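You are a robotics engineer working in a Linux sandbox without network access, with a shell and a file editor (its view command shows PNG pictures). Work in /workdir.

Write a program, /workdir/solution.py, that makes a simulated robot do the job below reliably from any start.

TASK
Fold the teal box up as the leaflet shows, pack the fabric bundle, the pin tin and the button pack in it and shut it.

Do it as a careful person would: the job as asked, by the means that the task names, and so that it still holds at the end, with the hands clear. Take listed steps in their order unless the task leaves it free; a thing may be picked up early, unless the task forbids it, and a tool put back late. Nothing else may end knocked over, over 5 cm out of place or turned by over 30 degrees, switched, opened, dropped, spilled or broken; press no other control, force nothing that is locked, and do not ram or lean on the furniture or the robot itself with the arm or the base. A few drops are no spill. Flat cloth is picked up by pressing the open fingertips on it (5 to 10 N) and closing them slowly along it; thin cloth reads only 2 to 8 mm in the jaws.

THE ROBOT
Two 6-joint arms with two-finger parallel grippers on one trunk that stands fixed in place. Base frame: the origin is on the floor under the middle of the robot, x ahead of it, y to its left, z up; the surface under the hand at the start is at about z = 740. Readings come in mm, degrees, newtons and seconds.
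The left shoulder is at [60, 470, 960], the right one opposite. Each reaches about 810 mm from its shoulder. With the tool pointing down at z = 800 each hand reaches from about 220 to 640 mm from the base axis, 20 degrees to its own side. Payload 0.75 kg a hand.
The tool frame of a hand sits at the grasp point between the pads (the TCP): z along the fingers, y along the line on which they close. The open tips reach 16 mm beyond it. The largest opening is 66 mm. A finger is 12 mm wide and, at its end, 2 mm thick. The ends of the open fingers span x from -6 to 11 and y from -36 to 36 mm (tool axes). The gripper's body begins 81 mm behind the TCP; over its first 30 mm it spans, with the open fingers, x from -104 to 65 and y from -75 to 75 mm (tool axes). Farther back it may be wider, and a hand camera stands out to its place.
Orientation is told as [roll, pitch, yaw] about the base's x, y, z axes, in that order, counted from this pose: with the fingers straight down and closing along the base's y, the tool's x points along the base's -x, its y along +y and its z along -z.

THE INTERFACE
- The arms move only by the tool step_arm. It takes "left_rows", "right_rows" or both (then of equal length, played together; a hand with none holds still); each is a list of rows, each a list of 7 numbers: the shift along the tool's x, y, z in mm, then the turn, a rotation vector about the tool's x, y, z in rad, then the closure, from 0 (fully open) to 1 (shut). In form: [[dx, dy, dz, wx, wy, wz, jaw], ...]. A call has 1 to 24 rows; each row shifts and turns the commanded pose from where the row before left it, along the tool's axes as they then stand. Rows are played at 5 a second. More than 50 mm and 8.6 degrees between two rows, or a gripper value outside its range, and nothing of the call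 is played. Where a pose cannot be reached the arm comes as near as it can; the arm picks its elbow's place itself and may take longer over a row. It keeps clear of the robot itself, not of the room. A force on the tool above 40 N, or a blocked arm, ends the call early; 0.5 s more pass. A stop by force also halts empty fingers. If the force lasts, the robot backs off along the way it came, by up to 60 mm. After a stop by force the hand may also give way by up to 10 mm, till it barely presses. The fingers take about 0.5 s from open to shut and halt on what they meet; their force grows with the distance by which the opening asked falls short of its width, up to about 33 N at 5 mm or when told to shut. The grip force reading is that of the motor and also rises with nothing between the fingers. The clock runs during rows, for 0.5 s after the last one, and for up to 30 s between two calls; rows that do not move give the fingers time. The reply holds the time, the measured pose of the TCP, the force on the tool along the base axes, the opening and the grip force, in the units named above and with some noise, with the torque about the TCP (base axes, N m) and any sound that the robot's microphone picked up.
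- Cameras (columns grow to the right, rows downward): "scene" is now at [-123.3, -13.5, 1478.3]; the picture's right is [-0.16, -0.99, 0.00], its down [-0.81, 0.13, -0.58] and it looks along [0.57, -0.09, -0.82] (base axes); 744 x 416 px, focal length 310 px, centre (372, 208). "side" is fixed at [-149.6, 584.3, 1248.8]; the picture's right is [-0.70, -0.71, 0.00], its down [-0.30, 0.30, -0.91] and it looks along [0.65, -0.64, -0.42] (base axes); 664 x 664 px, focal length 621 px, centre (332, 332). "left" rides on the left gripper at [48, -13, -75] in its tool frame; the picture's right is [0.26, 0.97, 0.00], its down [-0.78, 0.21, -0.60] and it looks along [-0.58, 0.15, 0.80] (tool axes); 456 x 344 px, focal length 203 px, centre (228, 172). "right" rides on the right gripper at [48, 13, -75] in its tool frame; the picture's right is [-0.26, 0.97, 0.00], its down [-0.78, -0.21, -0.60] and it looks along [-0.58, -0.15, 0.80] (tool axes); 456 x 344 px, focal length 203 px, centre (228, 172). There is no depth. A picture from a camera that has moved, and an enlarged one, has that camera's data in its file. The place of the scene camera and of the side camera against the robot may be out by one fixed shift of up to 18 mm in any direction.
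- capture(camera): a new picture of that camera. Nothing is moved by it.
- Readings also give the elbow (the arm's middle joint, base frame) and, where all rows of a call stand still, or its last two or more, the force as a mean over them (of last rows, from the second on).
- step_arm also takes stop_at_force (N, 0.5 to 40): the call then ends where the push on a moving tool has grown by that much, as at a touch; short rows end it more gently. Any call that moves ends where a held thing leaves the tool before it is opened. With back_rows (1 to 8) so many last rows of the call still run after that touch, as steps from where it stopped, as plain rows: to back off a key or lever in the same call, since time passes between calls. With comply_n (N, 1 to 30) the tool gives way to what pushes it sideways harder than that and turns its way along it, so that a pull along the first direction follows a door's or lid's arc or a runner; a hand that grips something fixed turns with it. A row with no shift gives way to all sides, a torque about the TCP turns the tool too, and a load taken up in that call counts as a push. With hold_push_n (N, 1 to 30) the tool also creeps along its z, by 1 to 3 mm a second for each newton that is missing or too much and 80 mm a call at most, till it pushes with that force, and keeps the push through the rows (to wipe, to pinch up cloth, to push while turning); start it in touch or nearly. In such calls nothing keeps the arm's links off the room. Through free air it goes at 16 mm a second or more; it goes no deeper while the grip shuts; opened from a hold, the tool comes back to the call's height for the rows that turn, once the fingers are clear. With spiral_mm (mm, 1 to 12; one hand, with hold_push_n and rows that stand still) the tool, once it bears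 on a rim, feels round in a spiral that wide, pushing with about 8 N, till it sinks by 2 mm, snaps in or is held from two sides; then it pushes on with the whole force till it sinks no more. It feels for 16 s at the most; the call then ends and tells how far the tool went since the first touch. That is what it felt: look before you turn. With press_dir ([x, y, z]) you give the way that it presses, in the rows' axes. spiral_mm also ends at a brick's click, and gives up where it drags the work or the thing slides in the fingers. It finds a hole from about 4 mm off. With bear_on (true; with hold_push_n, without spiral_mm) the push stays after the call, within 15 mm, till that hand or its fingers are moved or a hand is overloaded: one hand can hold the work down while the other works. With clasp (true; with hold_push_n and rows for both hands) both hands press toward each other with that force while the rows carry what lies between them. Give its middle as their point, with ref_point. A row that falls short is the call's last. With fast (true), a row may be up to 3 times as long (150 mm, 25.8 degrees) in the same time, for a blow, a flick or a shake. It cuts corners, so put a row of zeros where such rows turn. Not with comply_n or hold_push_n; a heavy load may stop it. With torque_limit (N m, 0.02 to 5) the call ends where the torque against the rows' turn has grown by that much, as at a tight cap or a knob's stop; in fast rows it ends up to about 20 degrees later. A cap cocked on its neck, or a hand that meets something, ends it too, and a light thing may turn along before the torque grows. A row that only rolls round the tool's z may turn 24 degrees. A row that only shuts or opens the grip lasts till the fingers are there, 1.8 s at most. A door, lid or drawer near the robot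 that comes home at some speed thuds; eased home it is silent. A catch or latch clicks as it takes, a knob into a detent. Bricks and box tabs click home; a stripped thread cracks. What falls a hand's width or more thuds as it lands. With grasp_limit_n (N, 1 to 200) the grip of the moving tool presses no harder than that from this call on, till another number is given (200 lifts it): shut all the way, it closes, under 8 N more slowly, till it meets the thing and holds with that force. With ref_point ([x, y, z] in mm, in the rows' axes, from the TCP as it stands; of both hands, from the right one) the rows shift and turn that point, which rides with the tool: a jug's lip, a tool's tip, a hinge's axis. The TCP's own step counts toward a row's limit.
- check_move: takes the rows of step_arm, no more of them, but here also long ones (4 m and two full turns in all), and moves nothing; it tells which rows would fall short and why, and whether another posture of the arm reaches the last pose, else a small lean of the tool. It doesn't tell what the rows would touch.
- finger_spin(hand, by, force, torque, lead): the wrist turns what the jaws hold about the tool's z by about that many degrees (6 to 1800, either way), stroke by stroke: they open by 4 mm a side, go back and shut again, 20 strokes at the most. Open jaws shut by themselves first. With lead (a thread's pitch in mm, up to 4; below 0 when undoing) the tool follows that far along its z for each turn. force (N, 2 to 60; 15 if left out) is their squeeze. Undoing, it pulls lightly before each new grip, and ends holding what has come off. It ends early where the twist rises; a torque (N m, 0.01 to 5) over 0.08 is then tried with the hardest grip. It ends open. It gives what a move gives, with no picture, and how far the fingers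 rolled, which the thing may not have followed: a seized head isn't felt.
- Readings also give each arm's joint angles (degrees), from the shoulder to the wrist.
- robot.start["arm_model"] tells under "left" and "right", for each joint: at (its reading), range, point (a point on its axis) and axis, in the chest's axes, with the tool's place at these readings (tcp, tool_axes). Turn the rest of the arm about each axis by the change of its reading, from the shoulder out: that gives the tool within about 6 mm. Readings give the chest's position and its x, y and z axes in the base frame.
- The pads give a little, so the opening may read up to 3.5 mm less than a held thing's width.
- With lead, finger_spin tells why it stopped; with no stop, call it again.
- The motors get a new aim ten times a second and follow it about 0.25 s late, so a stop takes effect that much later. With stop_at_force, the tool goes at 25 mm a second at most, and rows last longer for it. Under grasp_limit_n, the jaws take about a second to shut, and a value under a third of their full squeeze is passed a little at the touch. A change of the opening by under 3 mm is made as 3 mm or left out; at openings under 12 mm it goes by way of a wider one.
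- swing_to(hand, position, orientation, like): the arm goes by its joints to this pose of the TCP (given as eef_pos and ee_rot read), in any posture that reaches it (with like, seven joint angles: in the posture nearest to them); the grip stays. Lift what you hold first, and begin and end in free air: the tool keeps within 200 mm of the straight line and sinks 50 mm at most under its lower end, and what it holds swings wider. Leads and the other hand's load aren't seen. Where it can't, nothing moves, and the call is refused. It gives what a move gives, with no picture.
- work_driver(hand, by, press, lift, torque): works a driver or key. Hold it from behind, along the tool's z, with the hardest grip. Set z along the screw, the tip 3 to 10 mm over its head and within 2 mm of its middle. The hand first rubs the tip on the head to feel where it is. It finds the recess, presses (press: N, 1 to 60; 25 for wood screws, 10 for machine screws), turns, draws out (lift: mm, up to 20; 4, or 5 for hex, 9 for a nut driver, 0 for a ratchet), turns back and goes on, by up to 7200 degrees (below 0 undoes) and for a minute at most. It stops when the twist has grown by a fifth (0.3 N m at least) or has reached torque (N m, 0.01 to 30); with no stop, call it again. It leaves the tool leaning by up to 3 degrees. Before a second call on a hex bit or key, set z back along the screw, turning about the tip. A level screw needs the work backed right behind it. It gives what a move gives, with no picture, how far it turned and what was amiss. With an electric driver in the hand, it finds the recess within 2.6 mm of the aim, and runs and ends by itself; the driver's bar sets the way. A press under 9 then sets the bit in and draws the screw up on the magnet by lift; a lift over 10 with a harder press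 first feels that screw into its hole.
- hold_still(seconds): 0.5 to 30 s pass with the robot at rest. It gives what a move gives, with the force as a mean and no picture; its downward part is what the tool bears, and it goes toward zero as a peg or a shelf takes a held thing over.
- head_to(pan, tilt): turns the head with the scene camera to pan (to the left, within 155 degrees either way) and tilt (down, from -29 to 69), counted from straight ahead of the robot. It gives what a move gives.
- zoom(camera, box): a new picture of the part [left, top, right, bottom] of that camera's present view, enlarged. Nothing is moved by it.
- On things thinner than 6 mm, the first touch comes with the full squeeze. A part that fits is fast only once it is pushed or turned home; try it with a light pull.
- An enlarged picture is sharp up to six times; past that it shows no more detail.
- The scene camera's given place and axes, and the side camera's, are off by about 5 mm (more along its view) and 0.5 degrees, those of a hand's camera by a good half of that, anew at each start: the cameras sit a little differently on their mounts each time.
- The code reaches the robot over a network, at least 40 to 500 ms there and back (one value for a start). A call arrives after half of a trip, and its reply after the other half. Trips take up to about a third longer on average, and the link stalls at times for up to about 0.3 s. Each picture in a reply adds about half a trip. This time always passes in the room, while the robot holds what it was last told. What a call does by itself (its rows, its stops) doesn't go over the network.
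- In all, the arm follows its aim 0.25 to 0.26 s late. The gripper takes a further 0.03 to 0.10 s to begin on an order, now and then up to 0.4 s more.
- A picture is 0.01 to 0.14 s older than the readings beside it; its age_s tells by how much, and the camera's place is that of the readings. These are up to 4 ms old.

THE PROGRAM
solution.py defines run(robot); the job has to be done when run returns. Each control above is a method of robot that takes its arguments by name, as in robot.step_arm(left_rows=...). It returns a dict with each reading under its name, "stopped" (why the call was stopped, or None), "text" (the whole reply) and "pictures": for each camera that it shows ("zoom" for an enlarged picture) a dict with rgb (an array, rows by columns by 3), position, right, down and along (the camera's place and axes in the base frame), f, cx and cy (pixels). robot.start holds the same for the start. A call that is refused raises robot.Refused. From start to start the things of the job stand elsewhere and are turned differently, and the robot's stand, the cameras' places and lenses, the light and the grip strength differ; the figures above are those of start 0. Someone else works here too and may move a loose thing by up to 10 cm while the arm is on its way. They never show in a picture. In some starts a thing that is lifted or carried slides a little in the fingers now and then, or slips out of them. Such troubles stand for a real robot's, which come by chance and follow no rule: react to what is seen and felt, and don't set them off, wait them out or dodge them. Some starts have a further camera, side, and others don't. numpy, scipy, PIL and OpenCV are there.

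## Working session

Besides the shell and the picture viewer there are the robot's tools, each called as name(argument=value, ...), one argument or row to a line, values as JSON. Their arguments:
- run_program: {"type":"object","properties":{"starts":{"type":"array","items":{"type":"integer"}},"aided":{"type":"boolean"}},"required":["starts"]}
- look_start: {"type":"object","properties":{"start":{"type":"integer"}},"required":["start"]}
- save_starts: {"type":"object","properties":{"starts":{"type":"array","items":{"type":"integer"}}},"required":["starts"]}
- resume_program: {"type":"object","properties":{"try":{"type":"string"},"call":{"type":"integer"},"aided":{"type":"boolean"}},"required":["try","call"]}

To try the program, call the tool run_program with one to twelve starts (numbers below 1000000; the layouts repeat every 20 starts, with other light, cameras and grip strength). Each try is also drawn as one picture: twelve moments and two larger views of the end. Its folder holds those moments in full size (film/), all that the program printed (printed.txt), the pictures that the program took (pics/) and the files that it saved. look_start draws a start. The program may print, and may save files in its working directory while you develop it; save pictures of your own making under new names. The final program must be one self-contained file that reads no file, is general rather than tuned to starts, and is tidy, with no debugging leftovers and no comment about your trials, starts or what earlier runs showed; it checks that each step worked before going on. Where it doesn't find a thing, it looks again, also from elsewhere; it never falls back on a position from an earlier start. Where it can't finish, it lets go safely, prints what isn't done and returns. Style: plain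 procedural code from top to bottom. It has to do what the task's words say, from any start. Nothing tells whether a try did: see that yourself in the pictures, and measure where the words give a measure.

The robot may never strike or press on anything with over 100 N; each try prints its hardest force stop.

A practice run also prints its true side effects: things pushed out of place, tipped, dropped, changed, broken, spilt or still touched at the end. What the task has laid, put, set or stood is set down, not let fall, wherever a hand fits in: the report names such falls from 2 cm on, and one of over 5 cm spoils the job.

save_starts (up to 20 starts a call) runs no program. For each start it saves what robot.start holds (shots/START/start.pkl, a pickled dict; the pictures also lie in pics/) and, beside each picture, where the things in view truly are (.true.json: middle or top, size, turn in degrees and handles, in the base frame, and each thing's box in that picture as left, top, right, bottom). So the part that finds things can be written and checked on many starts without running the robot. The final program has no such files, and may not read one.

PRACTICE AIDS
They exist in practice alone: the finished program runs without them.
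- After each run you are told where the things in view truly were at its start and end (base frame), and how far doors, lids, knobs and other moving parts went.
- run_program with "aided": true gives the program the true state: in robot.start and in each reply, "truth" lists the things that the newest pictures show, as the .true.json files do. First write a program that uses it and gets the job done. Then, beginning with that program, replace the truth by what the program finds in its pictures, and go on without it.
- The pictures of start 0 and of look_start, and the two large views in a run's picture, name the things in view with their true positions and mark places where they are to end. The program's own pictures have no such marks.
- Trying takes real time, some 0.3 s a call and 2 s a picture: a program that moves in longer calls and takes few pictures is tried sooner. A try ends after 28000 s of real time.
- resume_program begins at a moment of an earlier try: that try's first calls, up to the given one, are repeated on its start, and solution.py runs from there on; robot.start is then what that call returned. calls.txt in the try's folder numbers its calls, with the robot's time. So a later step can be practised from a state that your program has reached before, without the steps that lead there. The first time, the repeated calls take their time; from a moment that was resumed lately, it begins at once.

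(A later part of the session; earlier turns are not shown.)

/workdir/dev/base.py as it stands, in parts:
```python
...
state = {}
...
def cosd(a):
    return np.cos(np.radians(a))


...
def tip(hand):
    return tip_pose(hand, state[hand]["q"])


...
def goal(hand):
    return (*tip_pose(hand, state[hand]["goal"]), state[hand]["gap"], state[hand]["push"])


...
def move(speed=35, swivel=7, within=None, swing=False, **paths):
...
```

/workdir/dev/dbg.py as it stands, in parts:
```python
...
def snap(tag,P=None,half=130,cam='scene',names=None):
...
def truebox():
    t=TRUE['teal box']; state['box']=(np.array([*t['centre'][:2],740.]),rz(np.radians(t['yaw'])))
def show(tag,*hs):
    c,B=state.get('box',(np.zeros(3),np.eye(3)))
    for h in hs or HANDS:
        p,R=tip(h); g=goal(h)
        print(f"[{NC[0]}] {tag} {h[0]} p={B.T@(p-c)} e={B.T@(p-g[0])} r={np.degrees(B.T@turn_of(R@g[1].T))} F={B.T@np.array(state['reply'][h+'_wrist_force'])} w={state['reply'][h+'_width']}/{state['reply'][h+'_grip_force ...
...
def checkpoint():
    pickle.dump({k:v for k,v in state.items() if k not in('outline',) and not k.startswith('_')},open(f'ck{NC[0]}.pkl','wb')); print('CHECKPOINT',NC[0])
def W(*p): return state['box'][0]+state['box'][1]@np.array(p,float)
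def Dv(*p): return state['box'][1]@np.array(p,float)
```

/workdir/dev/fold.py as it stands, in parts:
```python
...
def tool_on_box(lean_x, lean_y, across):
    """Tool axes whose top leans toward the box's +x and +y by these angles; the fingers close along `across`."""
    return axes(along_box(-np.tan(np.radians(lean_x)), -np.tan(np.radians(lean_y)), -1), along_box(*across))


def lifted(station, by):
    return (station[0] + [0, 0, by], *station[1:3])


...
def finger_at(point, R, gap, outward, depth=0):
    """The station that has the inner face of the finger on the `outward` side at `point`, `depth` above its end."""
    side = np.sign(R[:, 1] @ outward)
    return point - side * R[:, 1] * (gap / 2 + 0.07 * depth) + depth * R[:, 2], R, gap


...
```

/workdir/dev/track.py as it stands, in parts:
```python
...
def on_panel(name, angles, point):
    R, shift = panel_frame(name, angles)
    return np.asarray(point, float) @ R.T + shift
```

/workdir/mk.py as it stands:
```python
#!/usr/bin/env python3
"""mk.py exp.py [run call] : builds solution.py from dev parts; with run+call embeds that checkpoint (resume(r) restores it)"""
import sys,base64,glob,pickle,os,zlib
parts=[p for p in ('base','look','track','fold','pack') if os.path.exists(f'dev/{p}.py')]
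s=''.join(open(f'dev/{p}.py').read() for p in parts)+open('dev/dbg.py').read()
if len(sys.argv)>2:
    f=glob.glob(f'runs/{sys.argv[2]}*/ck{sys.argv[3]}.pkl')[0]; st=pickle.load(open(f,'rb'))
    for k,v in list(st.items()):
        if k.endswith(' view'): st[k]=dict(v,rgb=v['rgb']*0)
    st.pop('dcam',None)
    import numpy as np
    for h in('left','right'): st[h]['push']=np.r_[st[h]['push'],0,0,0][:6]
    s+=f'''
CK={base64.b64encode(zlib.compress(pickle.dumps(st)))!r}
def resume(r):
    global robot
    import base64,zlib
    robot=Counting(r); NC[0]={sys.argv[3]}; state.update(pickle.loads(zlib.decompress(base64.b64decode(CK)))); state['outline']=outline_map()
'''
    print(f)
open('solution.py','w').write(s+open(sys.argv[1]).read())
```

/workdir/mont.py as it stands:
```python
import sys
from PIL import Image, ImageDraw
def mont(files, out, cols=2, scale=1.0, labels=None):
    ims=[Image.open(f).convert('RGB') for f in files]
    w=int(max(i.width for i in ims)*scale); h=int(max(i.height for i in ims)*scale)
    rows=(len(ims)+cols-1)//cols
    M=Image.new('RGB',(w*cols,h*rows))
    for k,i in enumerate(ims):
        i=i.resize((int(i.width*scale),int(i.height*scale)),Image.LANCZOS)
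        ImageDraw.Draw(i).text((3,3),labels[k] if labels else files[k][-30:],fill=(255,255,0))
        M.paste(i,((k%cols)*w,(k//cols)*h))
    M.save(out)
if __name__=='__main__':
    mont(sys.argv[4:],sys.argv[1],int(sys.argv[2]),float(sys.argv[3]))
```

```bash
cd /workdir; cat dev/look.py; cat dev/fake.py dev/geo.py; cat dev/e10.py dev/e11.py dev/e12.py dev/e13.py dev/e14.py dev/e15.py
```

```text
# ---------------------------------------------------------------- the blank and the cameras

CARD = 3.0
HALF_OUTLINE = [(0, -193), (27, -193), (29.3, -196.3), (60.3, -196.3), (63, -193), (75.7, -193), (78.6, -138.7), (83, -138.7),
                (83, -86.6), (85, -86.6), (85, -143), (120.3, -143), (130.3, -123), (130.3, -84), (132.5, -84), (132.5, 83.7),
                (130.3, 83.7), (130.3, 121.4), (120.3, 141.7), (85, 141.7), (85, 84), (81.5, 84), (81.5, 137.8), (77.2, 137.8),
                (77.2, 143.6), (84, 145.2), (91.8, 149), (103.3, 161.3), (111.8, 175), (120, 191.6), (120, 277.4), (78, 293.8),
                (77.5, 301.5), (72.3, 301.5), (60.7, 343.8), (0, 343.8)]
SLOT = [(26.4, -82.4), (63.1, -82.4), (63.1, -77.8), (26.4, -77.8)]
MAP_CORNER = np.array([-240.0, -300.0])
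MAP_SCALE = 3


def outline_map():
    """Signed distance to the flat blank's outline, on a grid in the blank's own frame."""
    inside = np.zeros((750 * MAP_SCALE, 480 * MAP_SCALE), np.uint8)
    for shape, value in ((HALF_OUTLINE, 1), (SLOT, 0)):
        for side in (1, -1):
            corners = (np.array(shape) * [side, 1] - MAP_CORNER) * MAP_SCALE
            cv2.fillPoly(inside, [np.round(corners * 16).astype(np.int32)], value, shift=4)
    return (cv2.distanceTransform(1 - inside, cv2.DIST_L2, 5) - cv2.distanceTransform(inside, cv2.DIST_L2, 5)) / MAP_SCALE


def off_outline(xy):
    grid = (xy - MAP_CORNER) * MAP_SCALE
    return ndimage.map_coordinates(state["outline"], [grid[..., 1], grid[..., 0]], order=1, mode="nearest")


def camera_pose(name, picture, q=None):
    """Place and axes (right, down, along) of a picture's camera, corrected by the calibration."""
    at = np.array(picture["position"], float)
    A = Rotation.from_matrix(np.array([picture["right"], picture["down"], picture["along"]], float).T).as_matrix()
    if name == "scene":
        return at + state["scene"][:3], A @ turn(state["scene"][3:])
    q = state[name]["q"] if q is None else q
    _, _, told, T = chain(name, q)
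    p, R = tip_pose(name, q)
    mount = state[name]["mount"]
    return p + R @ (T.T @ (at - told) + mount[:3] - TIP), R @ turn(mount[3:]) @ T.T @ A


def take(name, around=None, radius=None):
    """A picture with its calibrated camera; enlarged to the ball of `radius` about `around` if given."""
    if around is None:
        picture = robot.capture(camera=name)["pictures"][name]
        state[name + " view"] = dict(picture, q=state[name]["q"] if name in HANDS else None)
    else:
        whole = dict(state[name + " view"])
        whole["at"], whole["axes"] = camera_pose(name, whole, whole.get("q"))
        if name in HANDS:
            (p0, R0), (p1, R1) = tip_pose(name, whole["q"]), tip(name)
            whole["at"], whole["axes"] = p1 + R1 @ R0.T @ (whole["at"] - p0), R1 @ R0.T @ whole["axes"]
        height, width = whole["rgb"].shape[:2]
        half = min(max(radius * whole["f"] / np.linalg.norm(around - whole["at"]), height / 12), height / 2)
        half = np.array([half * width / height, half])
        middle = np.clip(project(whole, around), half, [width, height] - half)
        picture = robot.zoom(camera=name, box=[int(x) for x in np.r_[middle - half, middle + half]])["pictures"]["zoom"]
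    picture = dict(picture, name=name)
    picture["at"], picture["axes"] = camera_pose(name, picture)
    return picture


def project(picture, points):
    local = (np.asarray(points, float) - picture["at"]) @ picture["axes"]
    return local[..., :2] / local[..., 2:] * picture["f"] + [picture["cx"], picture["cy"]]


def sight_lines(picture, pixels):
    flat = (np.asarray(pixels, float) - [picture["cx"], picture["cy"]]) / picture["f"]
    return np.concatenate([flat, np.ones_like(flat[..., :1])], -1)


def on_level(picture, pixels, z):
    lines = sight_lines(picture, pixels) @ picture["axes"].T
    return picture["at"] + lines * (z - picture["at"][2]) / np.minimum(lines[..., 2:], -1e-3)


def teal_mask(picture):
    rgb = cv2.GaussianBlur(picture["rgb"].astype(np.float32), (0, 0), 0.7)
    r, g, b = np.moveaxis(rgb, 2, 0)
    return (((g + b) / 2 - r) / (rgb.mean(2) + 20) > 0.25) & (g > 0.85 * b) & (b > 0.7 * g), rgb


def blank_edge(picture):
    """Sub-pixel points where the large teal patches border on something light."""
    mask, rgb = teal_mask(picture)
    count, labels, stats, _ = cv2.connectedComponentsWithStats(mask.astype(np.uint8))
    if count < 2:
        return np.zeros((0, 2)), mask
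    mask = np.isin(labels, 1 + np.flatnonzero(stats[1:, 4] > 0.15 * stats[1:, 4].max()))
    contours, _ = cv2.findContours(mask.astype(np.uint8), cv2.RETR_LIST, cv2.CHAIN_APPROX_NONE)
    points = np.concatenate(contours)[:, 0]
    points = points[(points > 5).all(1) & (points < np.array(mask.shape[::-1]) - 6).all(1)]
    dy, dx = np.gradient(cv2.GaussianBlur(mask.astype(np.float32), (0, 0), 1.5))
    outward = -np.c_[dx[points[:, 1], points[:, 0]], dy[points[:, 1], points[:, 0]]]
    outward /= np.linalg.norm(outward, axis=1, keepdims=True) + 1e-9
    steps = np.arange(-4, 4.1, 0.5)
    across = points[:, None] + outward[:, None] * steps[:, None]
    r, g, b = (ndimage.map_coordinates(rgb[..., k], [across[..., 1], across[..., 0]], order=1) for k in range(3))
    teal = (g + b) / 2 - r
    clear = (r[:, -1] > 0.9 * g[:, 0]) & (teal[:, 0] - teal[:, -1] > 12)
    share = np.clip((teal - teal[:, -1:]) / np.maximum(teal[:, :1] - teal[:, -1:], 1), 0, 1)
    return (points + outward * (steps[0] + 0.5 * (share.sum(1) - 0.5))[:, None])[clear] + 0.5, mask


def slope(function, x, step):
    return np.array([(function(x + d) - function(x - d)) / (2 * step) for d in np.eye(len(x)) * step]).T


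def robust_fit(function, x, scales):
    for scale in scales:
        fit = least_squares(function, x, lambda x: slope(function, x, 0.3), loss="cauchy", f_scale=scale, max_nfev=30)
        x = fit.x
    return fit


def find_blank(picture):
    """Middle of the floor panel and turn (x, y, angle) of the flat blank, or None."""
    pixels, mask = blank_edge(picture)
    if len(pixels) < 150:
        return None
    edge = on_level(picture, pixels[::max(1, len(pixels) // 400)], TABLE + CARD)[:, :2]
    middle = np.median(on_level(picture, np.argwhere(mask)[::20, ::-1], TABLE + CARD)[:, :2], 0)

    def misses(x):
        return off_outline((edge - x[:2]) @ rz(x[2] / 200)[:2, :2])

    guesses = [np.r_[middle + [dx, dy] - rz(a)[:2, 1] * 70, a * 200]
               for a in np.radians(np.arange(0, 360, 6)) for dx in range(-60, 61, 20) for dy in range(-60, 61, 20)]
    guesses.sort(key=lambda x: np.minimum(np.abs(misses(x)), 15).mean())
    fit = min((robust_fit(misses, x, (8, 2)) for x in guesses[:5]), key=lambda fit: fit.cost)
    return fit.x / [1, 1, 200] if np.mean(np.abs(fit.fun) < 8) > 0.7 else None


def blank_frame(place):
    return np.array([place[0], place[1], TABLE]), rz(place[2])


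def camera_over_blank(picture, place):
    """The camera's pose in the blank's frame, from the outline, with its weights; None if unclear."""
    pixels, _ = blank_edge(picture)
    if len(pixels) < 120:
        return None
    lines = sight_lines(picture, pixels[::max(1, len(pixels) // 500)])
    origin, B = blank_frame(place)
    at, A = B.T @ (picture["at"] - origin), B.T @ picture["axes"]

    def misses(x):
        rays = lines @ (turn(x[3:] / 200) @ A).T
        depth = (CARD - at[2] - x[2]) / np.minimum(rays[:, 2], -0.05)
        return np.r_[off_outline((at + x[:3] + rays * depth[:, None])[:, :2]) * picture["f"] / depth, 0.03 * x]

    for start in [np.zeros(6)] + list(np.eye(6)[3:] * 20) + list(np.eye(6)[3:] * -20):
        fit = robust_fit(misses, start, (10, 3, 0.7))
        if np.mean(np.abs(fit.fun[:-6]) < 1.2) > 0.78:
            spread = 4 * np.linalg.inv(fit.jac.T @ fit.jac) + 0.09 * np.eye(6)
            return at + fit.x[:3], turn(fit.x[3:] / 200) @ A, np.linalg.cholesky(np.linalg.inv(spread)).T
    return None


def set_calibration(x):
    """Unpacks the calibration numbers, each in units of its expected size."""
    state["scene"] = x[:6] * np.r_[[12] * 3, [0.009] * 3]
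    for hand, y in zip(HANDS, x[6:36].reshape(2, 15)):
        offset = y[:6] * np.radians([1, 0.4, 0.4, 4, 4, 5])
        ahead = np.radians([0, 10, 110, 0, 60, 0])
        shift = chain(hand, ahead)[2] - chain(hand, ahead + offset)[2] + 2.5 * y[6:9]
        state[hand].update(offset=offset, shift=shift, mount=y[9:] * np.r_[[3] * 3, [0.005] * 3])


def fit_calibration(views, places):
    """Joint offsets, camera mounts and the blank's places that agree best with all views."""
    def misses(x):
        set_calibration(x[:36])
        out = [x[:36]]
        for name, picture, q, index, (at, A, weights) in views:
            origin, B = blank_frame(x[36:].reshape(-1, 3)[index] / [1, 1, 200])
            p, R = camera_pose(name, picture, q)
            out.append(weights @ np.r_[B.T @ (p - origin) - at, 200 * turn_of(B.T @ R @ A.T)])
        return np.concatenate(out)

    x = np.r_[state["calibration"], (np.array(places) * [1, 1, 200]).ravel()]
    fit = least_squares(misses, x, loss="soft_l1", f_scale=3, max_nfev=12)
    state["calibration"] = fit.x[:36]
    set_calibration(fit.x[:36])
    return list(fit.x[36:].reshape(-1, 3) / [1, 1, 200]), np.sqrt(np.mean(fit.fun[36:] ** 2))


def rest_station(hand):
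    return np.array([330.0, 400.0 if hand == "left" else -400.0, 980.0]), DOWN, OPENING


def look_for_blank():
    for _ in range(3):
        place = find_blank(take("scene"))
        if place is not None:
            origin, B = blank_frame(place)
            picture = take("scene", origin + B @ [0, 70, 0], 210)
            seen = camera_over_blank(picture, place)
            if seen:
                return place, picture, seen
        move(**{hand: (rest_station(hand)[0] + [-40, 100 if hand == "left" else -100, 0], DOWN, OPENING) for hand in HANDS})
    raise Trouble("the flat box isn't to be seen")


def survey_stations(hand, place):
    """Poses of varied lean and roll from which the hand's camera sees much of the blank's outline."""
    origin, B = blank_frame(place)
    side = 1 if hand == "left" else -1
    stations = []
    for out, across, roll, height, shift in ((10, 0, 0, 230, 0), (25, 25, -50, 150, -50), (15, 0, -115, 130, 40), (25, -25, -50, 110, 70),
                                             (10, -30, 0, 90, 0), (-5, 0, 50, 120, 60), (15, 0, 115, 110, -30), (30, 22, 50, 130, 0)):
        target = origin + B @ [0, shift - 30 * side, 0]
        heading = np.arctan2(*(target - SHOULDER[hand])[1::-1])
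        R = rz(heading) @ ry(np.radians(-out)) @ rx(np.radians(across)) @ DOWN @ rz(np.radians(roll) * side)
        view = R @ [-0.45, 0, 0.89]
        p = target + view * height / view[2]
        p[0] = max(p[0], 300)
        back = unit((SHOULDER[hand] - p) * [1, 1, 0])
        while np.linalg.norm(p - (HAND + TIP[2]) * R[:, 2] - SHOULDER[hand]) > 565:
            p = p + 10 * back
        if posture(hand, p, R) is not None:
            stations.append((p, R, OPENING))
    return stations


SPOT = np.array([405.0, -25.0, np.radians(195)])


def off_spot(place):
    return max(np.linalg.norm((place - SPOT)[:2]), 200 * abs(wrap(place[2] - SPOT[2])))


def drag_blank(place):
    """Presses on the blank with both hands and slides it toward the spot where it is folded."""
    origin, B = blank_frame(place)
    spots = [np.array([x, y, CARD]) for y in (-140, -100, -60, -20) for x in (0, -40, 40)]
    spots = [s for s in spots if (origin + B @ s)[0] > 300 and np.linalg.norm((origin + B @ s - SHOULDER["left"])[:2]) < 705]
    points = {"left": spots[0], "right": [-20, 220, CARD]} if spots else {"right": [0, 70, CARD]}
    step = np.r_[(SPOT - place)[:2], wrap(SPOT[2] - place[2]) if spots else 0]

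    def at(hand, share):
        origin, B = blank_frame(place + share * step)
        return origin + B @ points[hand]

    def tool(hand, share):
        p = at(hand, share)
        lean = next((a for a in range(10, 36, 5) if wrist_reach(hand, p, leaning(hand, p, a)) < 560), 35)
        return leaning(hand, p, lean)

    move(**{hand: (at(hand, 0) + [0, 0, 60], tool(hand, 0), 8) for hand in points}, swing=True, within=4)
    move(**{hand: (at(hand, 0) - [0, 0, 9], tool(hand, 0), 8) for hand in points}, speed=10)
    high = {hand: [0, 0, tip(hand)[0][2] - TABLE - CARD] for hand in points}
    push = np.array([0, 0, -4.0])
    move(**{hand: [(at(hand, s) + high[hand], tool(hand, s), 8, push) for s in np.linspace(0, 1, 4)] for hand in points}, speed=10)
    for _ in range(2):
        move(**{hand: (*goal(hand)[:3], goal(hand)[3] + np.clip(felt_force(hand), -2, 2) * [1, 1, 0, 0, 0, 0]) for hand in points})
    move(**{hand: [(tip(hand)[0] + [0, 0, z], tool(hand, 1), 8) for z in (10, 90)] for hand in points}, speed=20)
    move(**{hand: rest_station(hand) for hand in HANDS}, speed=45, swing=True)


def bring_to_spot(within):
    for _ in range(4):
        place, picture, seen = look_for_blank()
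        if off_spot(place) < within:
            return place, picture, seen
        drag_blank(place)
    raise Trouble("the flat box can't be slid to where both hands reach it")


def calibrate():
    """Finds the blank and, with it as the target, the true geometry of both arms and the cameras."""
    state["outline"] = outline_map()
    state["calibration"] = np.zeros(36)
    set_calibration(state["calibration"])
    move(**{hand: rest_station(hand) for hand in HANDS}, within=5)
    note(robot.head_to(pan=0, tilt=54))
    place, picture, seen = bring_to_spot(25)
    places, views = [place], [("scene", picture, None, 0, seen)]
    for hand in HANDS:
        for _ in range(3):
            found = []
            for station in survey_stations(hand, places[-1]):
                move(**{hand: station}, speed=45, within=50, swing=True)
                picture = take(hand)
                seen = camera_over_blank(picture, places[-1])
                if seen:
                    found.append((hand, picture, state[hand]["q"], len(places) - 1, seen))
                    if len(found) in (1, 3):
                        places, _ = fit_calibration(views + found, places)
            move(**{hand: rest_station(hand)}, speed=45, swing=True)
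            place, picture, seen = look_for_blank()
            if np.linalg.norm((place - places[-1])[:2]) < 4 and abs(wrap(place[2] - places[-1][2])) < 0.02 and len(found) >= 5:
                views += found
                break
            places.append(place)
            views.append(("scene", picture, None, len(places) - 1, seen))
        else:
            raise Trouble(f"the {hand} arm can't be calibrated")
        places, miss = fit_calibration(views, places)
    state["box"] = blank_frame(bring_to_spot(10)[0])
    return miss, len(views)
"""python3 dev/fake.py : dry run of solution.py's run() with perfect tracking; prints reach/singularity/clearance per move"""
import numpy as np, sys, traceback
from scipy.spatial import cKDTree
G={'__name__':'x'}; exec(open('/workdir/solution.py').read(),G); st=G['state']
def grid(*r): return np.stack(np.meshgrid(*[np.linspace(a,b,max(2,int(abs(b-a)/8)+1)) for a,b in r]),-1).reshape(-1,3)
BODY=np.vstack([grid((-32,28),(-75,75),(-97,-125)),grid((-110,-62),(-22,22),(-105,-150)),grid((-62,-30),(-12,12),(-110,-130)),grid((-30,30),(-32,32),(-125,-235))])
def cloud(h,q,gap):
    p,R=G['tip_pose'](h,q); pts=[BODY,grid((40,62),(-22,22),(-85,-110))]
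    for s in np.arange(0,98,6):
        w=min(5+.37*s,29); a=gap/2+.07*s; b=gap/2+min(2+.45*s,29)
        for sg in(1,-1): pts.append(grid((-w,w),(sg*a,sg*b),(-s,-s)))
    P=p+np.vstack(pts)@R.T
    e,w,_,_=G['chain'](h,q); F=e+np.linspace(0,1,12)[:,None]*(w-e)
    return np.vstack([P]+[F+d*30 for d in np.r_[np.eye(3),-np.eye(3)]])
n=[0]
def play(tracks,**o):
    L=len(next(iter(tracks.values()))); m={h:[999,0,9999,0,999] for h in tracks}; dm=999
    for k in range(L):
        for h,t in tracks.items():
            q,gap,push=t[k]; dq=np.degrees(np.abs(q-st[h]['goal']).max()); st[h].update(goal=q,q=q,gap=gap,push=push)
            p,R=G['tip_pose'](h,q); a=m[h]; a[0]=min(a[0],abs(np.degrees(q[4]))); a[1]=max(a[1],G['wrist_reach'](h,p,R)); a[3]=max(a[3],dq)
        if k%3==0 or k==L-1:
            C={h:cloud(h,st[h]['q'],st[h]['gap']) for h in G['HANDS']}
            dm=min(dm,cKDTree(C['left']).query(C['right'][::2])[0].min())
            for h in tracks:
                c=C[h]; m[h][2]=min(m[h][2],np.maximum(c[:,0]-180,c[:,2]-830).min()); m[h][4]=min(m[h][4],c[:len(BODY),2].min()-740)
    n[0]+=1+(L-1)//24
    f=[x for x in traceback.extract_stack() if x.filename=='<string>' and x.name not in('move','settle')]
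    bad=dm<25 or any(a[0]<14 or a[1]>585 or a[2]<15 or a[3]>14 or a[4]<30 for a in m.values())
    if bad or '-v' in sys.argv: print('!' if bad else ' ',f[-1].name,f[-1].lineno,f'n{L} apart{dm:.0f}',*[f"| {h[0]} q4>{a[0]:.0f} reach{a[1]:.0f} plat{a[2]:.0f} dq{a[3]:.0f} body{a[4]:.0f} q={np.degrees(st[h]['q']).round().astype(int)}" for h,a in m.items()])
class Rb:
    start={}; Refused=Exception
    def __getattr__(s,k): return lambda **kw: st['reply']
G['play']=play; G['FAKE']=True
for k in('snap','show','checkpoint','learn_friction','note','truebox','take','locate'): G[k]=lambda *a,**k:None
G['TRUE']=__import__('collections').defaultdict(lambda:{'now':20})
G['print']=lambda *a,**k:None
G['run'](Rb()); print('calls',n[0])
"""offline geometry helper: from geo import * (uses solution.py build)"""
import numpy as np, itertools
from scipy.spatial import cKDTree
exec(''.join(open(f'/workdir/dev/{p}.py').read() for p in('base','look','track','fold')))
np.set_printoptions(precision=1,suppress=True,linewidth=200)
for h in HANDS: state[h]=dict(offset=np.zeros(6),shift=np.zeros(3))
state['box']=blank_frame(SPOT)
def grid(*r): return np.stack(np.meshgrid(*[np.linspace(a,b,max(2,int(abs(b-a)/10)+1)) for a,b in r]),-1).reshape(-1,3)
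BODY=np.vstack([grid((-32,28),(-75,75),(-97,-125)),grid((-110,-62),(-22,22),(-105,-150)),grid((-62,-30),(-12,12),(-110,-130)),grid((-30,30),(-32,32),(-125,-235)),grid((40,62),(-22,22),(-85,-110))])
def fingers(gap,s0=0):
    pts=[]
    for s in np.arange(s0,98,6):
        w=min(5+.37*s,29); a=gap/2+.07*s; b=gap/2+min(2+.45*s,29)
        for sg in(1,-1): pts.append(grid((-w,w),(sg*a,sg*b),(-s,-s)))
    return np.vstack(pts)
def cloud(h,stn,s0=0,fing=True):
    p,R,gap=stn[:3]; q=posture(h,p,R)
    if q is None: return None,None
    e,w,_,_=chain(h,q); F=e+np.linspace(0,1,12)[:,None]*(w-e)
    return np.vstack([p+(np.vstack([BODY,fingers(gap,s0)]) if fing else BODY)@R.T]+[F+d*30 for d in np.r_[np.eye(3),-np.eye(3)]]),q
def boxcloud(angles,skip=()):
    out=[]
    for n,(_,_,_,poly) in PANELS.items():
        if n in skip: continue
        P=np.array(poly,float); g=np.stack(np.meshgrid(np.linspace(P[:,0].min(),P[:,0].max(),int(np.ptp(P[:,0])/5)+2),np.linspace(P[:,1].min(),P[:,1].max(),int(np.ptp(P[:,1])/5)+2)),-1).reshape(-1,2)
        g=g[[cv2.pointPolygonTest(P.astype("f4"),(float(a),float(b)),True)>-1 for a,b in g]]
        out.append(on_panel(n,angles,np.c_[g,np.full(len(g),1.5)]))
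    return state['box'][0]+np.vstack(out)@state['box'][1].T
def dist(A,B): return (A if isinstance(A,cKDTree) else cKDTree(A)).query(B)[0].min()
def plat(c): return np.maximum(c[:,0]-180,c[:,2]-830).min()
def info(h,stn):
    c,q=cloud(h,stn)
    return 'UNREACH %.0f'%wrist_reach(h,*stn[:2]) if q is None else f"q={np.degrees(q).round().astype(int)} reach{wrist_reach(h,*stn[:2]):.0f} plat{plat(c):.0f} body{c[:len(BODY),2].min()-740:.0f}"
def best_hold(holder,hand,stations,boxes,xs,ys,leans=(15,22,30),rolls=(-135,-90,-45,0,45,90,135),gap=30,top=5):
    A=cKDTree(np.vstack([cloud(hand,s)[0] for s in stations])); Bx=cKDTree(np.vstack([boxcloud(a,('floor',)) for a in boxes])); res=[]
    for x,y,l,r in itertools.product(xs,ys,leans,rolls):
        s=hold_station(holder,x,y,l,r,gap); c,q=cloud(holder,s,8)
        if q is None or abs(q[4])<.3 or wrist_reach(holder,*s[:2])>580: continue
        d1,d2=dist(A,c),dist(Bx,c[c[:,2]>755]); res.append((min(d1/2,d2*1.3),x,y,l,r,round(d1),round(d2),round(np.degrees(q[4]))))
    for r in sorted(res,reverse=True)[:top]: print('  hold x,y,lean,roll',r[1:5],'apart,box,q4',r[5:])
def best_pin(holder,hand,stations,boxes,xs,ys,lxs=(-15,0,15,30),lys=(10,20,30,45,60),top=4,z=CARD,skip=('floor',)):
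    A=cKDTree(np.vstack([cloud(hand,s)[0] for s in stations])); Bx=cKDTree(np.vstack([boxcloud(a,skip) for a in boxes])); res=[]
    sg=1 if holder=='right' else -1
    for x,y,lx,ly,ac,fl in itertools.product(xs,ys,lxs,lys,((1,0,0),(0,1,0)),(0,1)):
        p=on_box(x,y,z+1.5); R=tool_on_box(lx,sg*ly,ac)@rz(np.pi*fl); c,q=cloud(holder,(p,R,6),8)
        if q is None or abs(q[4])<.28 or abs(q[5])>2.6 or wrist_reach(holder,p,R)>578 or plat(c)<18 or c[:len(BODY),2].min()<755: continue
        d1,d2=dist(A,c),dist(Bx,c[c[:,2]>752+z]); res.append((min(d1/2,d2*1.3,22)-(abs(lx)+ly)/40,x,y,lx,sg*ly,ac,fl,round(d1),round(d2),round(np.degrees(q[4])),round(np.degrees(q[5]))))
    for r in sorted(res,reverse=True)[:top]: print('  pin x,y,lx,ly,across,flip',r[1:7],'apart,box,q4,q5',r[7:])
def run(r):
    begin(Counting(r)); print(calibrate()); print(state['box'][0], np.degrees(turn_of(state['box'][1])))
    snap('cal',half=250); checkpoint()
def pin_side(side,y):
    hand = "right" if side > 0 else "left"
    p = on_box(side * 90, y, CARD+1.5)
    return p, facing(hand, p, tool_on_box(side * 8, side * (8 if side > 0 else 28), (1, 0, 0))), 6

def tilt(side,Y,lx,ly,start,Hs,top,depth):
    hand,other=('right','left') if side>0 else ('left','right'); gap=50
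    R=facing(hand,on_box(side*132,Y,0),tool_on_box(side*lx,ly,(1,0,0)))
    e=np.array([163+51*cosd(start),51*sind(start)]); L=np.linalg.norm(e); t0=np.degrees(np.arctan2(e[1],e[0]))
    def f(th,H=0,T=0,out=0,dz=0,D=0):
        o,u=Dv(side*cosd(th+t0),0,sind(th+t0)),Dv(-side*sind(th+t0),0,cosd(th+t0))
        return (*finger_at(W(-side*81.5,Y,dz+(0.4+5*sind(abs(ly)) if not depth else 0))+(L+out)*o,R,gap,Dv(side,0,0),depth),T*u-H*o-[0,0,D])
    pin=pin_side(-side,Y)
    move(**{other:lifted(pin,50),hand:f(0,out=10,dz=50)},swing=True)
    move(**{other:lifted(pin,8),hand:f(0,out=10,dz=8)},within=1)
    hold_down(other,pin,18); show('pin',other)
    D=0 if depth else 4
    move(**{hand:f(0,out=10,D=D)},speed=4); show('down',hand)
    move(**{hand:[f(0,H=Hs/2,D=D),f(0,H=Hs,D=D/2)]},speed=2); show('push',hand); snap('',half=200)
    move(**{hand:f(3,H=Hs,T=0.5)},speed=1.5); show('3',hand); snap('',half=200)
    move(**{hand:f(15,H=Hs,T=1.5)},speed=3); show('15',hand); snap('',half=200)
    move(**{hand:f(top,H=Hs,T=2)},speed=4); show('top'); snap('',half=200)
    move(**{hand:f(top-15,H=Hs/2,T=0)},speed=6); show('back',hand); snap('',half=200)
    move(**{hand:[f(2,H=1,T=0),f(2,out=12),f(2,out=12,dz=60)]},speed=8); let_up(other); snap('end',half=200)

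def run(r):
    resume(r)
    tilt(1,0,12,0,0,5,36,0)
    a=TRUE['teal box left side']['now']
    if a>5:
        truebox(); tilt(-1,-20,12,-25,a,3,40,min(12,51*sind(a)-3))
    checkpoint()
def run(r):
    resume(r); snap('',half=200); truebox()
    side=-1; hand,other='left','right'; Y=-20; gap=30
    R=facing(hand,on_box(side*132,Y,0),tool_on_box(side*10,-28,(1,0,0)))
    def f(th,T=0):
        o,u=Dv(side*cosd(th),0,sind(th)),Dv(-side*sind(th),0,cosd(th))
        k=np.clip((th-70)/20,0,1); a=max(th,60)
        return (*finger_at(W(side*81.5,Y,1.5)+(51-16*k)*o-1.5*u,R,gap,Dv(side,0,0),14*(1-k)),T*Dv(-side*sind(a),0,cosd(a)))
    p=W(50,Y+15,4.5); pin=(p,facing(other,p,tool_on_box(15,22,(1,0,0))),6)
    move(**{other:lifted(pin,50),hand:lifted(f(15),50)},swing=True)
    move(**{other:lifted(pin,8),hand:f(22)},within=1)
    move(**{other:[pin,(*pin,Dv(side*1,0,-12))]},speed=8)
    last=33
    for th,hold in ((90,0),(90,0),(90,20),(120,0),(120,20),(150,0),(150,20),(170,20)):
        move(**{hand:[f(a,1) for a in np.linspace(last,th,5)]},speed=6); show(f'th{th}',hand); snap('',half=200)
        if hold: note(robot.hold_still(seconds=hold)); show('held',hand); snap('',half=200)
        last=max(30,th-80)
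        move(**{hand:[f(a) for a in np.linspace(th,last,4)[1:]]},speed=10); snap('rel',half=200)
        if hold: note(robot.hold_still(seconds=10)); snap('wait',half=200)
    move(**{hand:lifted(f(last),60)}); let_up(other); snap('end',half=200)
    checkpoint()
def look(tag=''):
    snap(tag,half=200); truebox()
def apart(*hs):
    move(**{h:lifted((*tip(h),state[h]['gap']),60) for h in hs})
def run(r):
    resume(r); look()
    pin=pin_station('left',-35,-30,0,-30)
    S=lambda a: side_station('right',1,a,10,15)
    s0=S(9)[:3]; s0=(s0[0]+Dv(8,0,0)+[0,0,7],*s0[1:])
    move(left=lifted(pin,70),right=lifted(s0,70),swing=True)
    move(left=lifted(pin,8),right=lifted(s0,6),within=1)
    move(left=[pin,(*pin,Dv(1,0,-15))],right=(*s0,np.array([0,0,-1.])),speed=6); show('down','right')
    move(right=[(s0[0]-Dv(12,0,0),*s0[1:],Dv(-1.5,0,0)),S(25),S(45)],speed=3); show('45','right'); snap('',half=200)
    move(right=[S(a) for a in(70,90,115,140,150)],speed=6); show('150','right'); snap('',half=200)
    note(robot.hold_still(seconds=8))
    move(right=[S(110)[:3],lifted(S(85),70)],speed=15); let_up('left'); look('near')
    checkpoint()
    for end in(-1,1):
        hand,other=('left','right') if end<0 else('right','left')
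        pin=pin_station('right',0,55,0,20) if end<0 else pin_station('left',0,-30,0,-25)
        for side in(1,-1):
            E=lambda a: ear_station(hand,side,end,a)
            e0=E(-12)[:3]
            if side>0:
                move(**{other:lifted(pin,80),hand:lifted(e0,80)},swing=True)
                move(**{other:lifted(pin,8),hand:lifted(e0,55)},within=2)
                hold_down(other,pin,16)
            else: move(**{hand:lifted(e0,65)})
            move(**{hand:e0},within=1.5,speed=15)
            move(**{hand:[E(a) for a in(0,20,40)]},speed=4); show('40',hand); snap('',half=200)
            move(**{hand:[E(a) for a in(65,90,115,140)]},speed=6); show('140',hand); snap('',half=200)
            note(robot.hold_still(seconds=5))
            move(**{hand:[E(105)[:3],E(70)[:3],lifted(E(65),70)]},speed=15); snap('ear',half=200)
        let_up(other); look('ears')
    checkpoint()
def look(tag=''):
    snap(tag,half=200); truebox()
def run(r):
    resume(r); look()
    for end in(1,-1):
        hand,other=('left','right') if end<0 else('right','left')
        pin=pin_station('right',0,55,0,20) if end<0 else pin_station('left',0,-30,0,-25)
        move(**{other:lifted(pin,80),hand:lifted(ear_station(hand,1,end,0),80)},swing=True)
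        move(**{other:lifted(pin,8)},within=2)
        hold_down(other,pin,16)
        for side in(1,-1):
            fold_ear(hand,side,end); snap('ear',half=200)
        if end>0: let_up(other); look('ears')
    look(); checkpoint()
    R=tool_on_box(0,-12,(0,1,0)); gap=50
    def f(th,H=0,T=0,out=0,dz=0,D=0):
        o,u=Dv(0,-cosd(th),sind(th)),Dv(0,sind(th),cosd(th))
        return (*finger_at(W(0,-86.6,0.4+dz)+(106.4+out)*o,R,gap,Dv(0,-1,0)),T*u-H*o-[0,0,D])
    move(left=f(0,out=10,dz=60),swing=True)
    move(left=f(0,out=10,dz=8),within=1)
    move(left=f(0,out=10,D=3),speed=4); show('down','left')
    move(left=[f(0,H=1.5,D=3),f(0,H=3,D=1.5)],speed=2); show('push','left'); snap('',half=200)
    move(left=f(6,H=3,T=0.5),speed=2); show('6','left'); snap('',half=200)
    move(left=f(20,H=3,T=1),speed=3); show('20','left'); snap('',half=200)
    move(left=f(40,H=2,T=1),speed=4); show('40','left'); snap('',half=200)
    move(left=[f(25,H=1),f(25,out=20)],speed=6); snap('rel',half=200)
    checkpoint()
def look(tag=''):
    snap(tag,half=200); truebox()
def run(r):
    resume(r); look()
    R=tool_on_box(0,-14,(0,1,0)); gap=50
    def f(th,H=0,T=0,out=0,dz=0,D=0,jaw=gap):
        o,u=Dv(0,-cosd(th),sind(th)),Dv(0,sind(th),cosd(th))
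        return (*finger_at(W(0,-86.6,0.4+dz)+(106.4+out)*o,R,gap,Dv(0,-1,0))[:2],jaw,T*u-H*o-[0,0,D])
    move(left=f(0,out=10,dz=60),right=(*goal('right')[:3],Dv(0,-3,-22)),swing=False)
    move(left=f(0,out=10,dz=8),within=1)
    move(left=f(0,out=10,D=3),speed=4)
    move(left=[f(0,H=1.5,D=3),f(0,H=2,D=1.5)],speed=2); show('push','left')
    state['left']['gap']=0
    move(left=[f(0,H=4,D=1,jaw=0)]*3,grasp_limit_n=8); show('grip','left'); snap('',half=200)
    move(left=f(6,H=4,T=0.5,jaw=0),speed=2); show('6','left'); snap('',half=200)
    move(left=f(18,H=4,T=1,jaw=0),speed=3); show('18','left'); snap('',half=200)
    move(left=f(30,H=4,T=1,jaw=0),speed=3); show('30','left'); snap('',half=200)
    move(left=f(45,H=2,T=1,jaw=0),speed=4); show('45','left'); snap('',half=200)
    state['left']['gap']=66
    move(left=[f(30,jaw=66),f(20,out=15,jaw=66)],speed=6,grasp_limit_n=200); snap('rel',half=200)
    checkpoint()
```

resume_program(
  try="027_start7",
  call=256,
  aided=true,
)

```text
start 7: the program ran to its end; ended at 573 s after 42 calls; force stops 0; side effects: kit box inner is still touched; kit box right side is still touched; picture: runs/029_start7/film.png
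truly, at the start (base frame, mm): teal box middle [336.0, -103.0, 741.0], turned -126.0 degrees; fabric bundle middle [247.0, 299.0, 749.0], turned 159.0 degrees; teal box inside top [337.0, -104.0, 743.0], turned -126.0 degrees; pin tin middle [349.0, 299.0, 749.0], turned 171.0 degrees; button pack middle [464.0, 263.0, 749.0], turned 75.0 degrees; teal box front wall middle [245.0, -37.0, 741.0], turned to -0.0 degrees (shut 90.0, open 0.0); teal box left front ear middle [308.0, 50.0, 741.0], turned to -0.0 degrees (shut 90.0, open 0.0); teal box wall top middle [222.0, -20.0, 741.0], turned to -0.0 degrees (shut 90.0, open 0.0); teal box inner wall middle [199.0, -3.0, 741.0], turned to -0.0 degrees (shut 90.0, open 0.0); teal box left side middle [399.0, -17.0, 741.0], turned to -0.0 degrees (shut 90.0, open 0.0); teal box right front ear middle [182.0, -123.0, 741.0], turned to -0.0 degrees (shut 90.0, open 0.0); teal box right side middle [272.0, -190.0, 741.0], turned to -0.0 degrees (shut 90.0, open 0.0); teal box back wall middle [426.0, -169.0, 741.0], turned to -0.0 degrees (shut 90.0, open 0.0); teal box left back ear middle [489.0, -83.0, 741.0], turned to 0.0 degrees (shut 90.0, open 0.0); thread cone middle [595.0, 615.0, 771.0], turned -90.0 degrees; teal box right back ear middle [362.0, -255.0, 741.0], turned to 0.0 degrees (shut 90.0, open 0.0)
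truly, at the end (base frame, mm): teal box middle [409.0, -26.0, 742.0], turned -159.0 degrees; fabric bundle middle [247.0, 299.0, 749.0], turned 159.0 degrees; teal box inside top [409.0, -28.0, 744.0], turned -159.0 degrees; pin tin middle [349.0, 299.0, 749.0], turned 171.0 degrees; button pack middle [464.0, 263.0, 749.0], turned 75.0 degrees; teal box inner wall middle [371.0, 69.0, 823.0], turned to 4.5 degrees (shut 90.0, open 0.0); teal box right side middle [333.0, -56.0, 768.0], turned to 90.1 degrees (shut 90.0, open 0.0); teal box right back ear middle [391.0, -127.0, 767.0], turned to 81.8 degrees (shut 90.0, open 0.0); teal box wall top middle [371.0, 69.0, 795.0], turned to 13.4 degrees (shut 90.0, open 0.0); teal box front wall middle [374.0, 61.0, 767.0], turned to 72.3 degrees (shut 90.0, open 0.0); teal box left front ear middle [431.0, 74.0, 773.0], turned to 85.4 degrees (shut 90.0, open 0.0); teal box right front ear middle [329.0, 33.0, 768.0], turned to 88.6 degrees (shut 90.0, open 0.0); teal box back wall middle [449.0, -131.0, 741.0], turned to 0.4 degrees (shut 90.0, open 0.0); teal box left side middle [489.0, 5.0, 767.0], turned to 79.7 degrees (shut 90.0, open 0.0); teal box left back ear middle [495.0, -87.0, 772.0], turned to 81.4 degrees (shut 90.0, open 0.0); teal box right lid wing middle [399.0, -269.0, 742.0], turned to 1.3 degrees (shut 90.0, open 0.0)
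truly, parts that move: teal box front wall turns from 90 (shut) to 0 (open) degrees: -0 at the start, -0 to 87.3 on the way, 72.3 at the end; teal box left front ear turns from 90 (shut) to 0 (open) degrees: -0 at the start, -0 to 89.1 on the way, 85.4 at the end; teal box wall top turns from 90 (shut) to 0 (open) degrees: -0 at the start, -0 to 23.3 on the way, 13.4 at the end; teal box inner wall turns from 90 (shut) to 0 (open) degrees: -0 at the start, -1.5 to 9.1 on the way, 4.5 at the end; teal box left side turns from 90 (shut) to 0 (open) degrees: -0 at the start, -0 to 92 on the way, 79.7 at the end; teal box right front ear turns from 90 (shut) to 0 (open) degrees: -0 at the start, -0 to 90.4 on the way, 88.6 at the end; teal box right side turns from 90 (shut) to 0 (open) degrees: -0 at the start, -0 to 90.4 on the way, 90.1 at the end; teal box back wall turns from 90 (shut) to 0 (open) degrees: -0 at the start, -0 to 0.4 on the way, 0.4 at the end
[258] : box [411.0, -29.0, 741.0] y-159.0 t0 IW=2 LBE=82 RBE=82 WT=11 LS=76 RS=73 RFE=82 LFE=81
[270] up: box [410.0, -28.0, 741.0] y-159.0 t0 IW=8 WT=22 LBE=82 RBE=82 FW=87 LFE=89 RFE=90 LS=76 RS=73
[273] free: box [410.0, -27.0, 742.0] y-159.0 t0 IW=4 WT=13 RBE=82 LBE=82 FW=41 RS=73 LS=76 LFE=81 RFE=82
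[279] pinch r p=[-77.8  27.8  24.5] e=[ 1.2 -2.2 -3.5] r=[-0.1 -0.3 -0.1] F=[-22.3  -6.2   0.5] w=2.5/19.9
[280] : box [406.0, -26.0, 742.0] y-160.0 t0 LS=92 IW=4 LBE=82 WT=13 FW=39 LFE=89 RFE=82 RBE=82 RS=73 LLW=1
[285] pinch r p=[82.2 35.8 19.5] e=[ 3.2  5.8 -8.5] r=[ 1.7 -0.2  1.6] F=[8.1 2.2 2.5] w=20.5/0.0
[286] : box [411.0, -25.0, 741.0] y-160.0 t0 RBE=82 IW=4 RS=76 WT=13 FW=39 RFE=82 LFE=81 LBE=82 LS=83 RLW=1
CHECKPOINT 286
[287] 90 l p=[  2.1 -99.1  75.2] e=[ 2.1 -1.3 -2.2] r=[-0.3 -0.1  0.2] F=[  3.1 -13.2   1.1] w=66.0/0.0
[288] : box [406.0, -23.0, 741.0] y-157.0 t0 IW=4 WT=13 RS=90 RBE=82 FW=55 LFE=82 RFE=87 LS=82 LBE=81 RLW=1
[289] over l p=[  0.5 -81.9  47.7] e=[ 0.5 -4.8 -5.9] r=[-1.  -0.   0.2] F=[  3.3 -13.6   1.7] w=66.0/0.0
[290] : box [407.0, -25.0, 741.0] y-158.0 t0 WT=13 IW=4 FW=61 RS=90 RBE=82 LFE=83 RFE=88 LS=81 LBE=81 RLW=1
[291] 35 l p=[ -0.6 -75.4  22.2] e=[-0.6 -5.9 -6.8] r=[-1.  -0.   0.3] F=[  4.1 -15.4   2.5] w=44.0/0.2
[292] : box [407.0, -26.0, 741.0] y-158.0 t0 FW=73 WT=13 RS=90 RBE=82 IW=4 LFE=86 RFE=89 LS=80 LBE=81 RLW=1
[293] 75 l p=[ -2.  -80.6  19.2] e=[-2.  -1.8  2.8] r=[0.  0.1 0.1] F=[  2.8 -18.6  11.4] w=21.2/2.6
[294] : box [409.0, -27.0, 741.0] y-159.0 t0 FW=83 WT=8 RS=90 RBE=82 IW=1 LFE=88 RFE=89 LS=80 LBE=81 RLW=1
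    [] []
[295] squeeze l p=[ -3.1 -84.7  19.2] e=[-3.1 -1.4  5.2] r=[-0.2  0.3  0.2] F=[-4.   3.7  1.8] w=9.5/4.6
    [] []
[296] : box [409.0, -28.0, 741.0] y-159.0 t0 FW=84 WT=2 RS=90 RBE=82 IW=-2 LFE=88 RFE=89 LS=80 LBE=81 RLW=1
[298] rel: box [409.0, -26.0, 742.0] y-159.0 t0 IW=4 RS=90 RBE=82 WT=13 FW=72 LFE=85 RFE=89 LS=80 LBE=81 RLW=1
CHECKPOINT 298
```

```bash
cd /workdir; ls runs/029_start7/pics | tail -30; python3 mont.py /tmp/m.png 3 0.7 $(ls runs/029_start7/pics/*zoom*.png | tail -9)
```

```text
304_zoom.json
304_zoom.png
305_scene.json
305_scene.png
306_zoom.json
306_zoom.png
318_zoom.json
318_zoom.png
322_zoom.json
322_zoom.png
329_zoom.json
329_zoom.png
335_zoom.json
335_zoom.png
337_zoom.json
337_zoom.png
339_zoom.json
339_zoom.png
342_zoom.json
342_zoom.png
344_zoom.json
344_zoom.png
346_zoom.json
346_zoom.png
348_zoom.json
348_zoom.png
```

View /tmp/m.png

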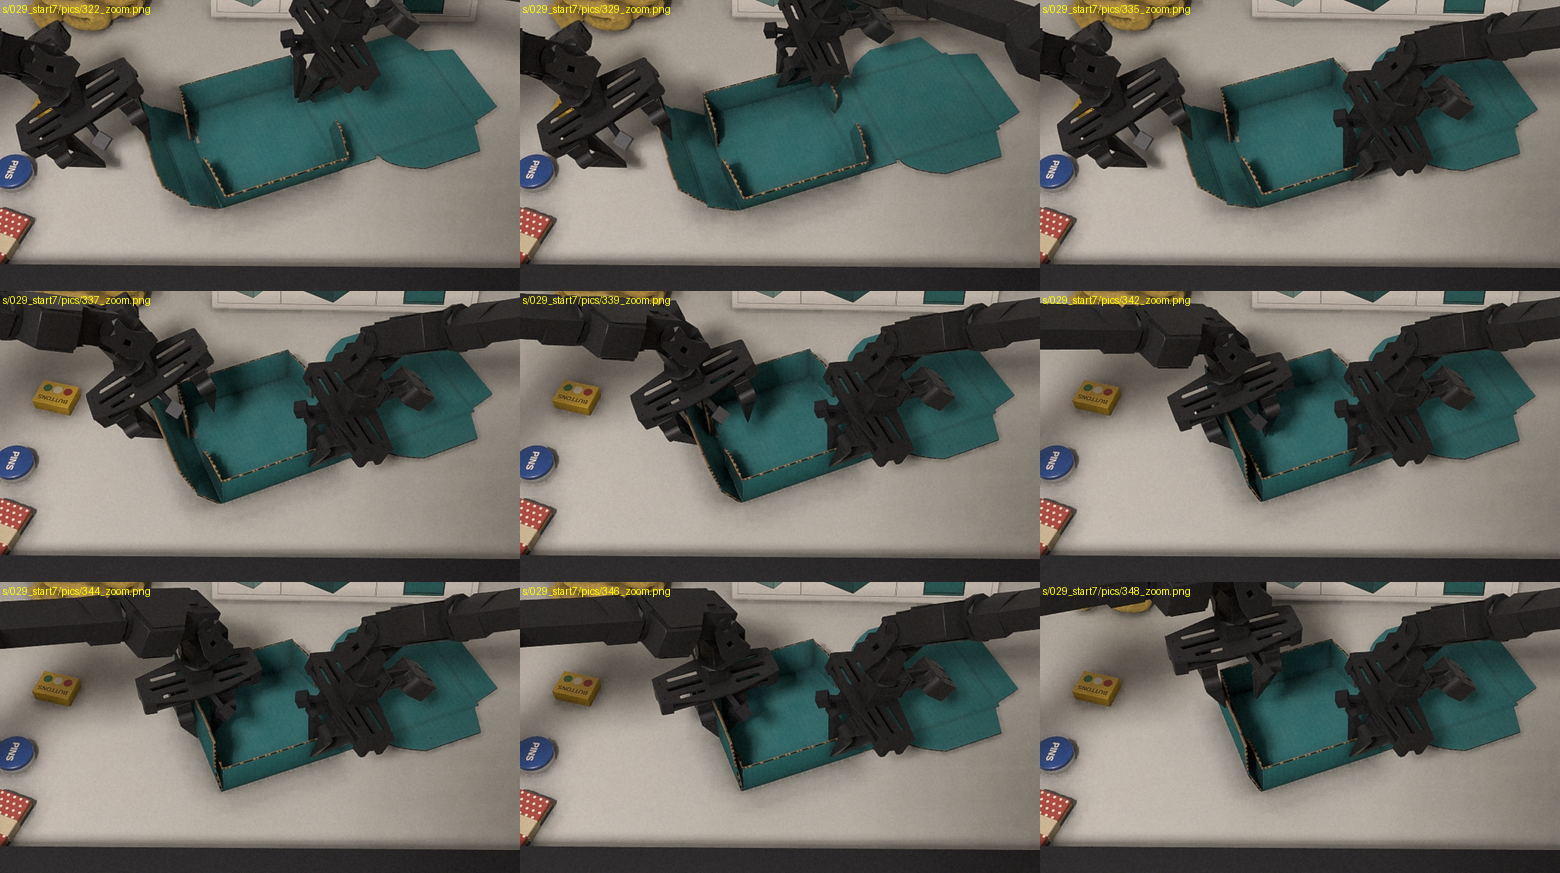

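```bash
cd /workdir; cat > dev/e17.py <<'E'
def look(tag=''):
    snap(tag,half=200); truebox()
def sound(): print('   ',[l[-80:] for l in state['reply']['text'].split('\n') if any(w in l.lower() for w in('sound','click','hear','micro'))],[k for k in state['reply'] if not k.startswith(('left','right','chest','head','t','pic','stop'))])
def run(r):
    resume(r); look()
    def P(fw,wt,iw,rr=28): return W(*on_panel('inner',{'front':fw,'top':wt,'inner':iw},(0,-144.4-rr,0)))
    def f(p,lean,gap,finger=-1,F=(0,0)): return (*finger_at(p,tool_on_box(0,-lean,(0,-1,0)),gap,Dv(0,finger,0)),Dv(0,*F))
    move(left=[lifted(goal('left'),25),f(W(0,-125,125),24,66,1),f(W(0,-125,90),24,66,1)],speed=20,within=1.5)
    move(left=[f(P(80,12,5,36),24,66,1,F=(.5,0)),f(P(90,20,10,36),24,66,1,F=(1,0))],speed=5); show('90','left'); snap('',half=200)
    move(left=[f(P(90,40,15,36),22,66,1,F=(1,-.5)),f(P(90,60,20,36),18,66,1,F=(0,-1))],speed=4); show('over','left'); snap('',half=200)
    def g(wt,iw,lean,clear=3):
        p=P(90,wt,iw,38); y=(state['box'][1].T@(p-state['box'][0]))[1]
        return f(p,lean,(y+88+clear)/cosd(lean),1,F=(0,-1))
    move(left=[g(75,25,14,10),g(85,40,10)],speed=3); show('35','left'); snap('',half=200)
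    move(left=[g(90,55,5),g(90,75,0,1)],speed=3); show('75','left'); snap('',half=200); sound()
    R=tool_on_box(0,0,(0,-1,0))
    if abs(tip('left')[0][2]-goal('left')[0][2])<8:
        move(left=[(W(0,-83.3,14),R,0)]*3,grasp_limit_n=12); show('squeeze','left'); sound(); snap('',half=200)
    move(left=[(tip('left')[0],R,40),(W(0,-83.3,100),R,40)],grasp_limit_n=200); snap('rel',half=200)
    checkpoint()
E
python3 mk.py dev/e17.py 029_start7 298 && python3 dev/fake.py
```

```text
runs/029_start7/ck298.pkl
! run 845 n9 apart67 | l q4>26 reach541 plat93 dq15 body135 q=[-45  20 113 -21  26 -46]
calls 7
```

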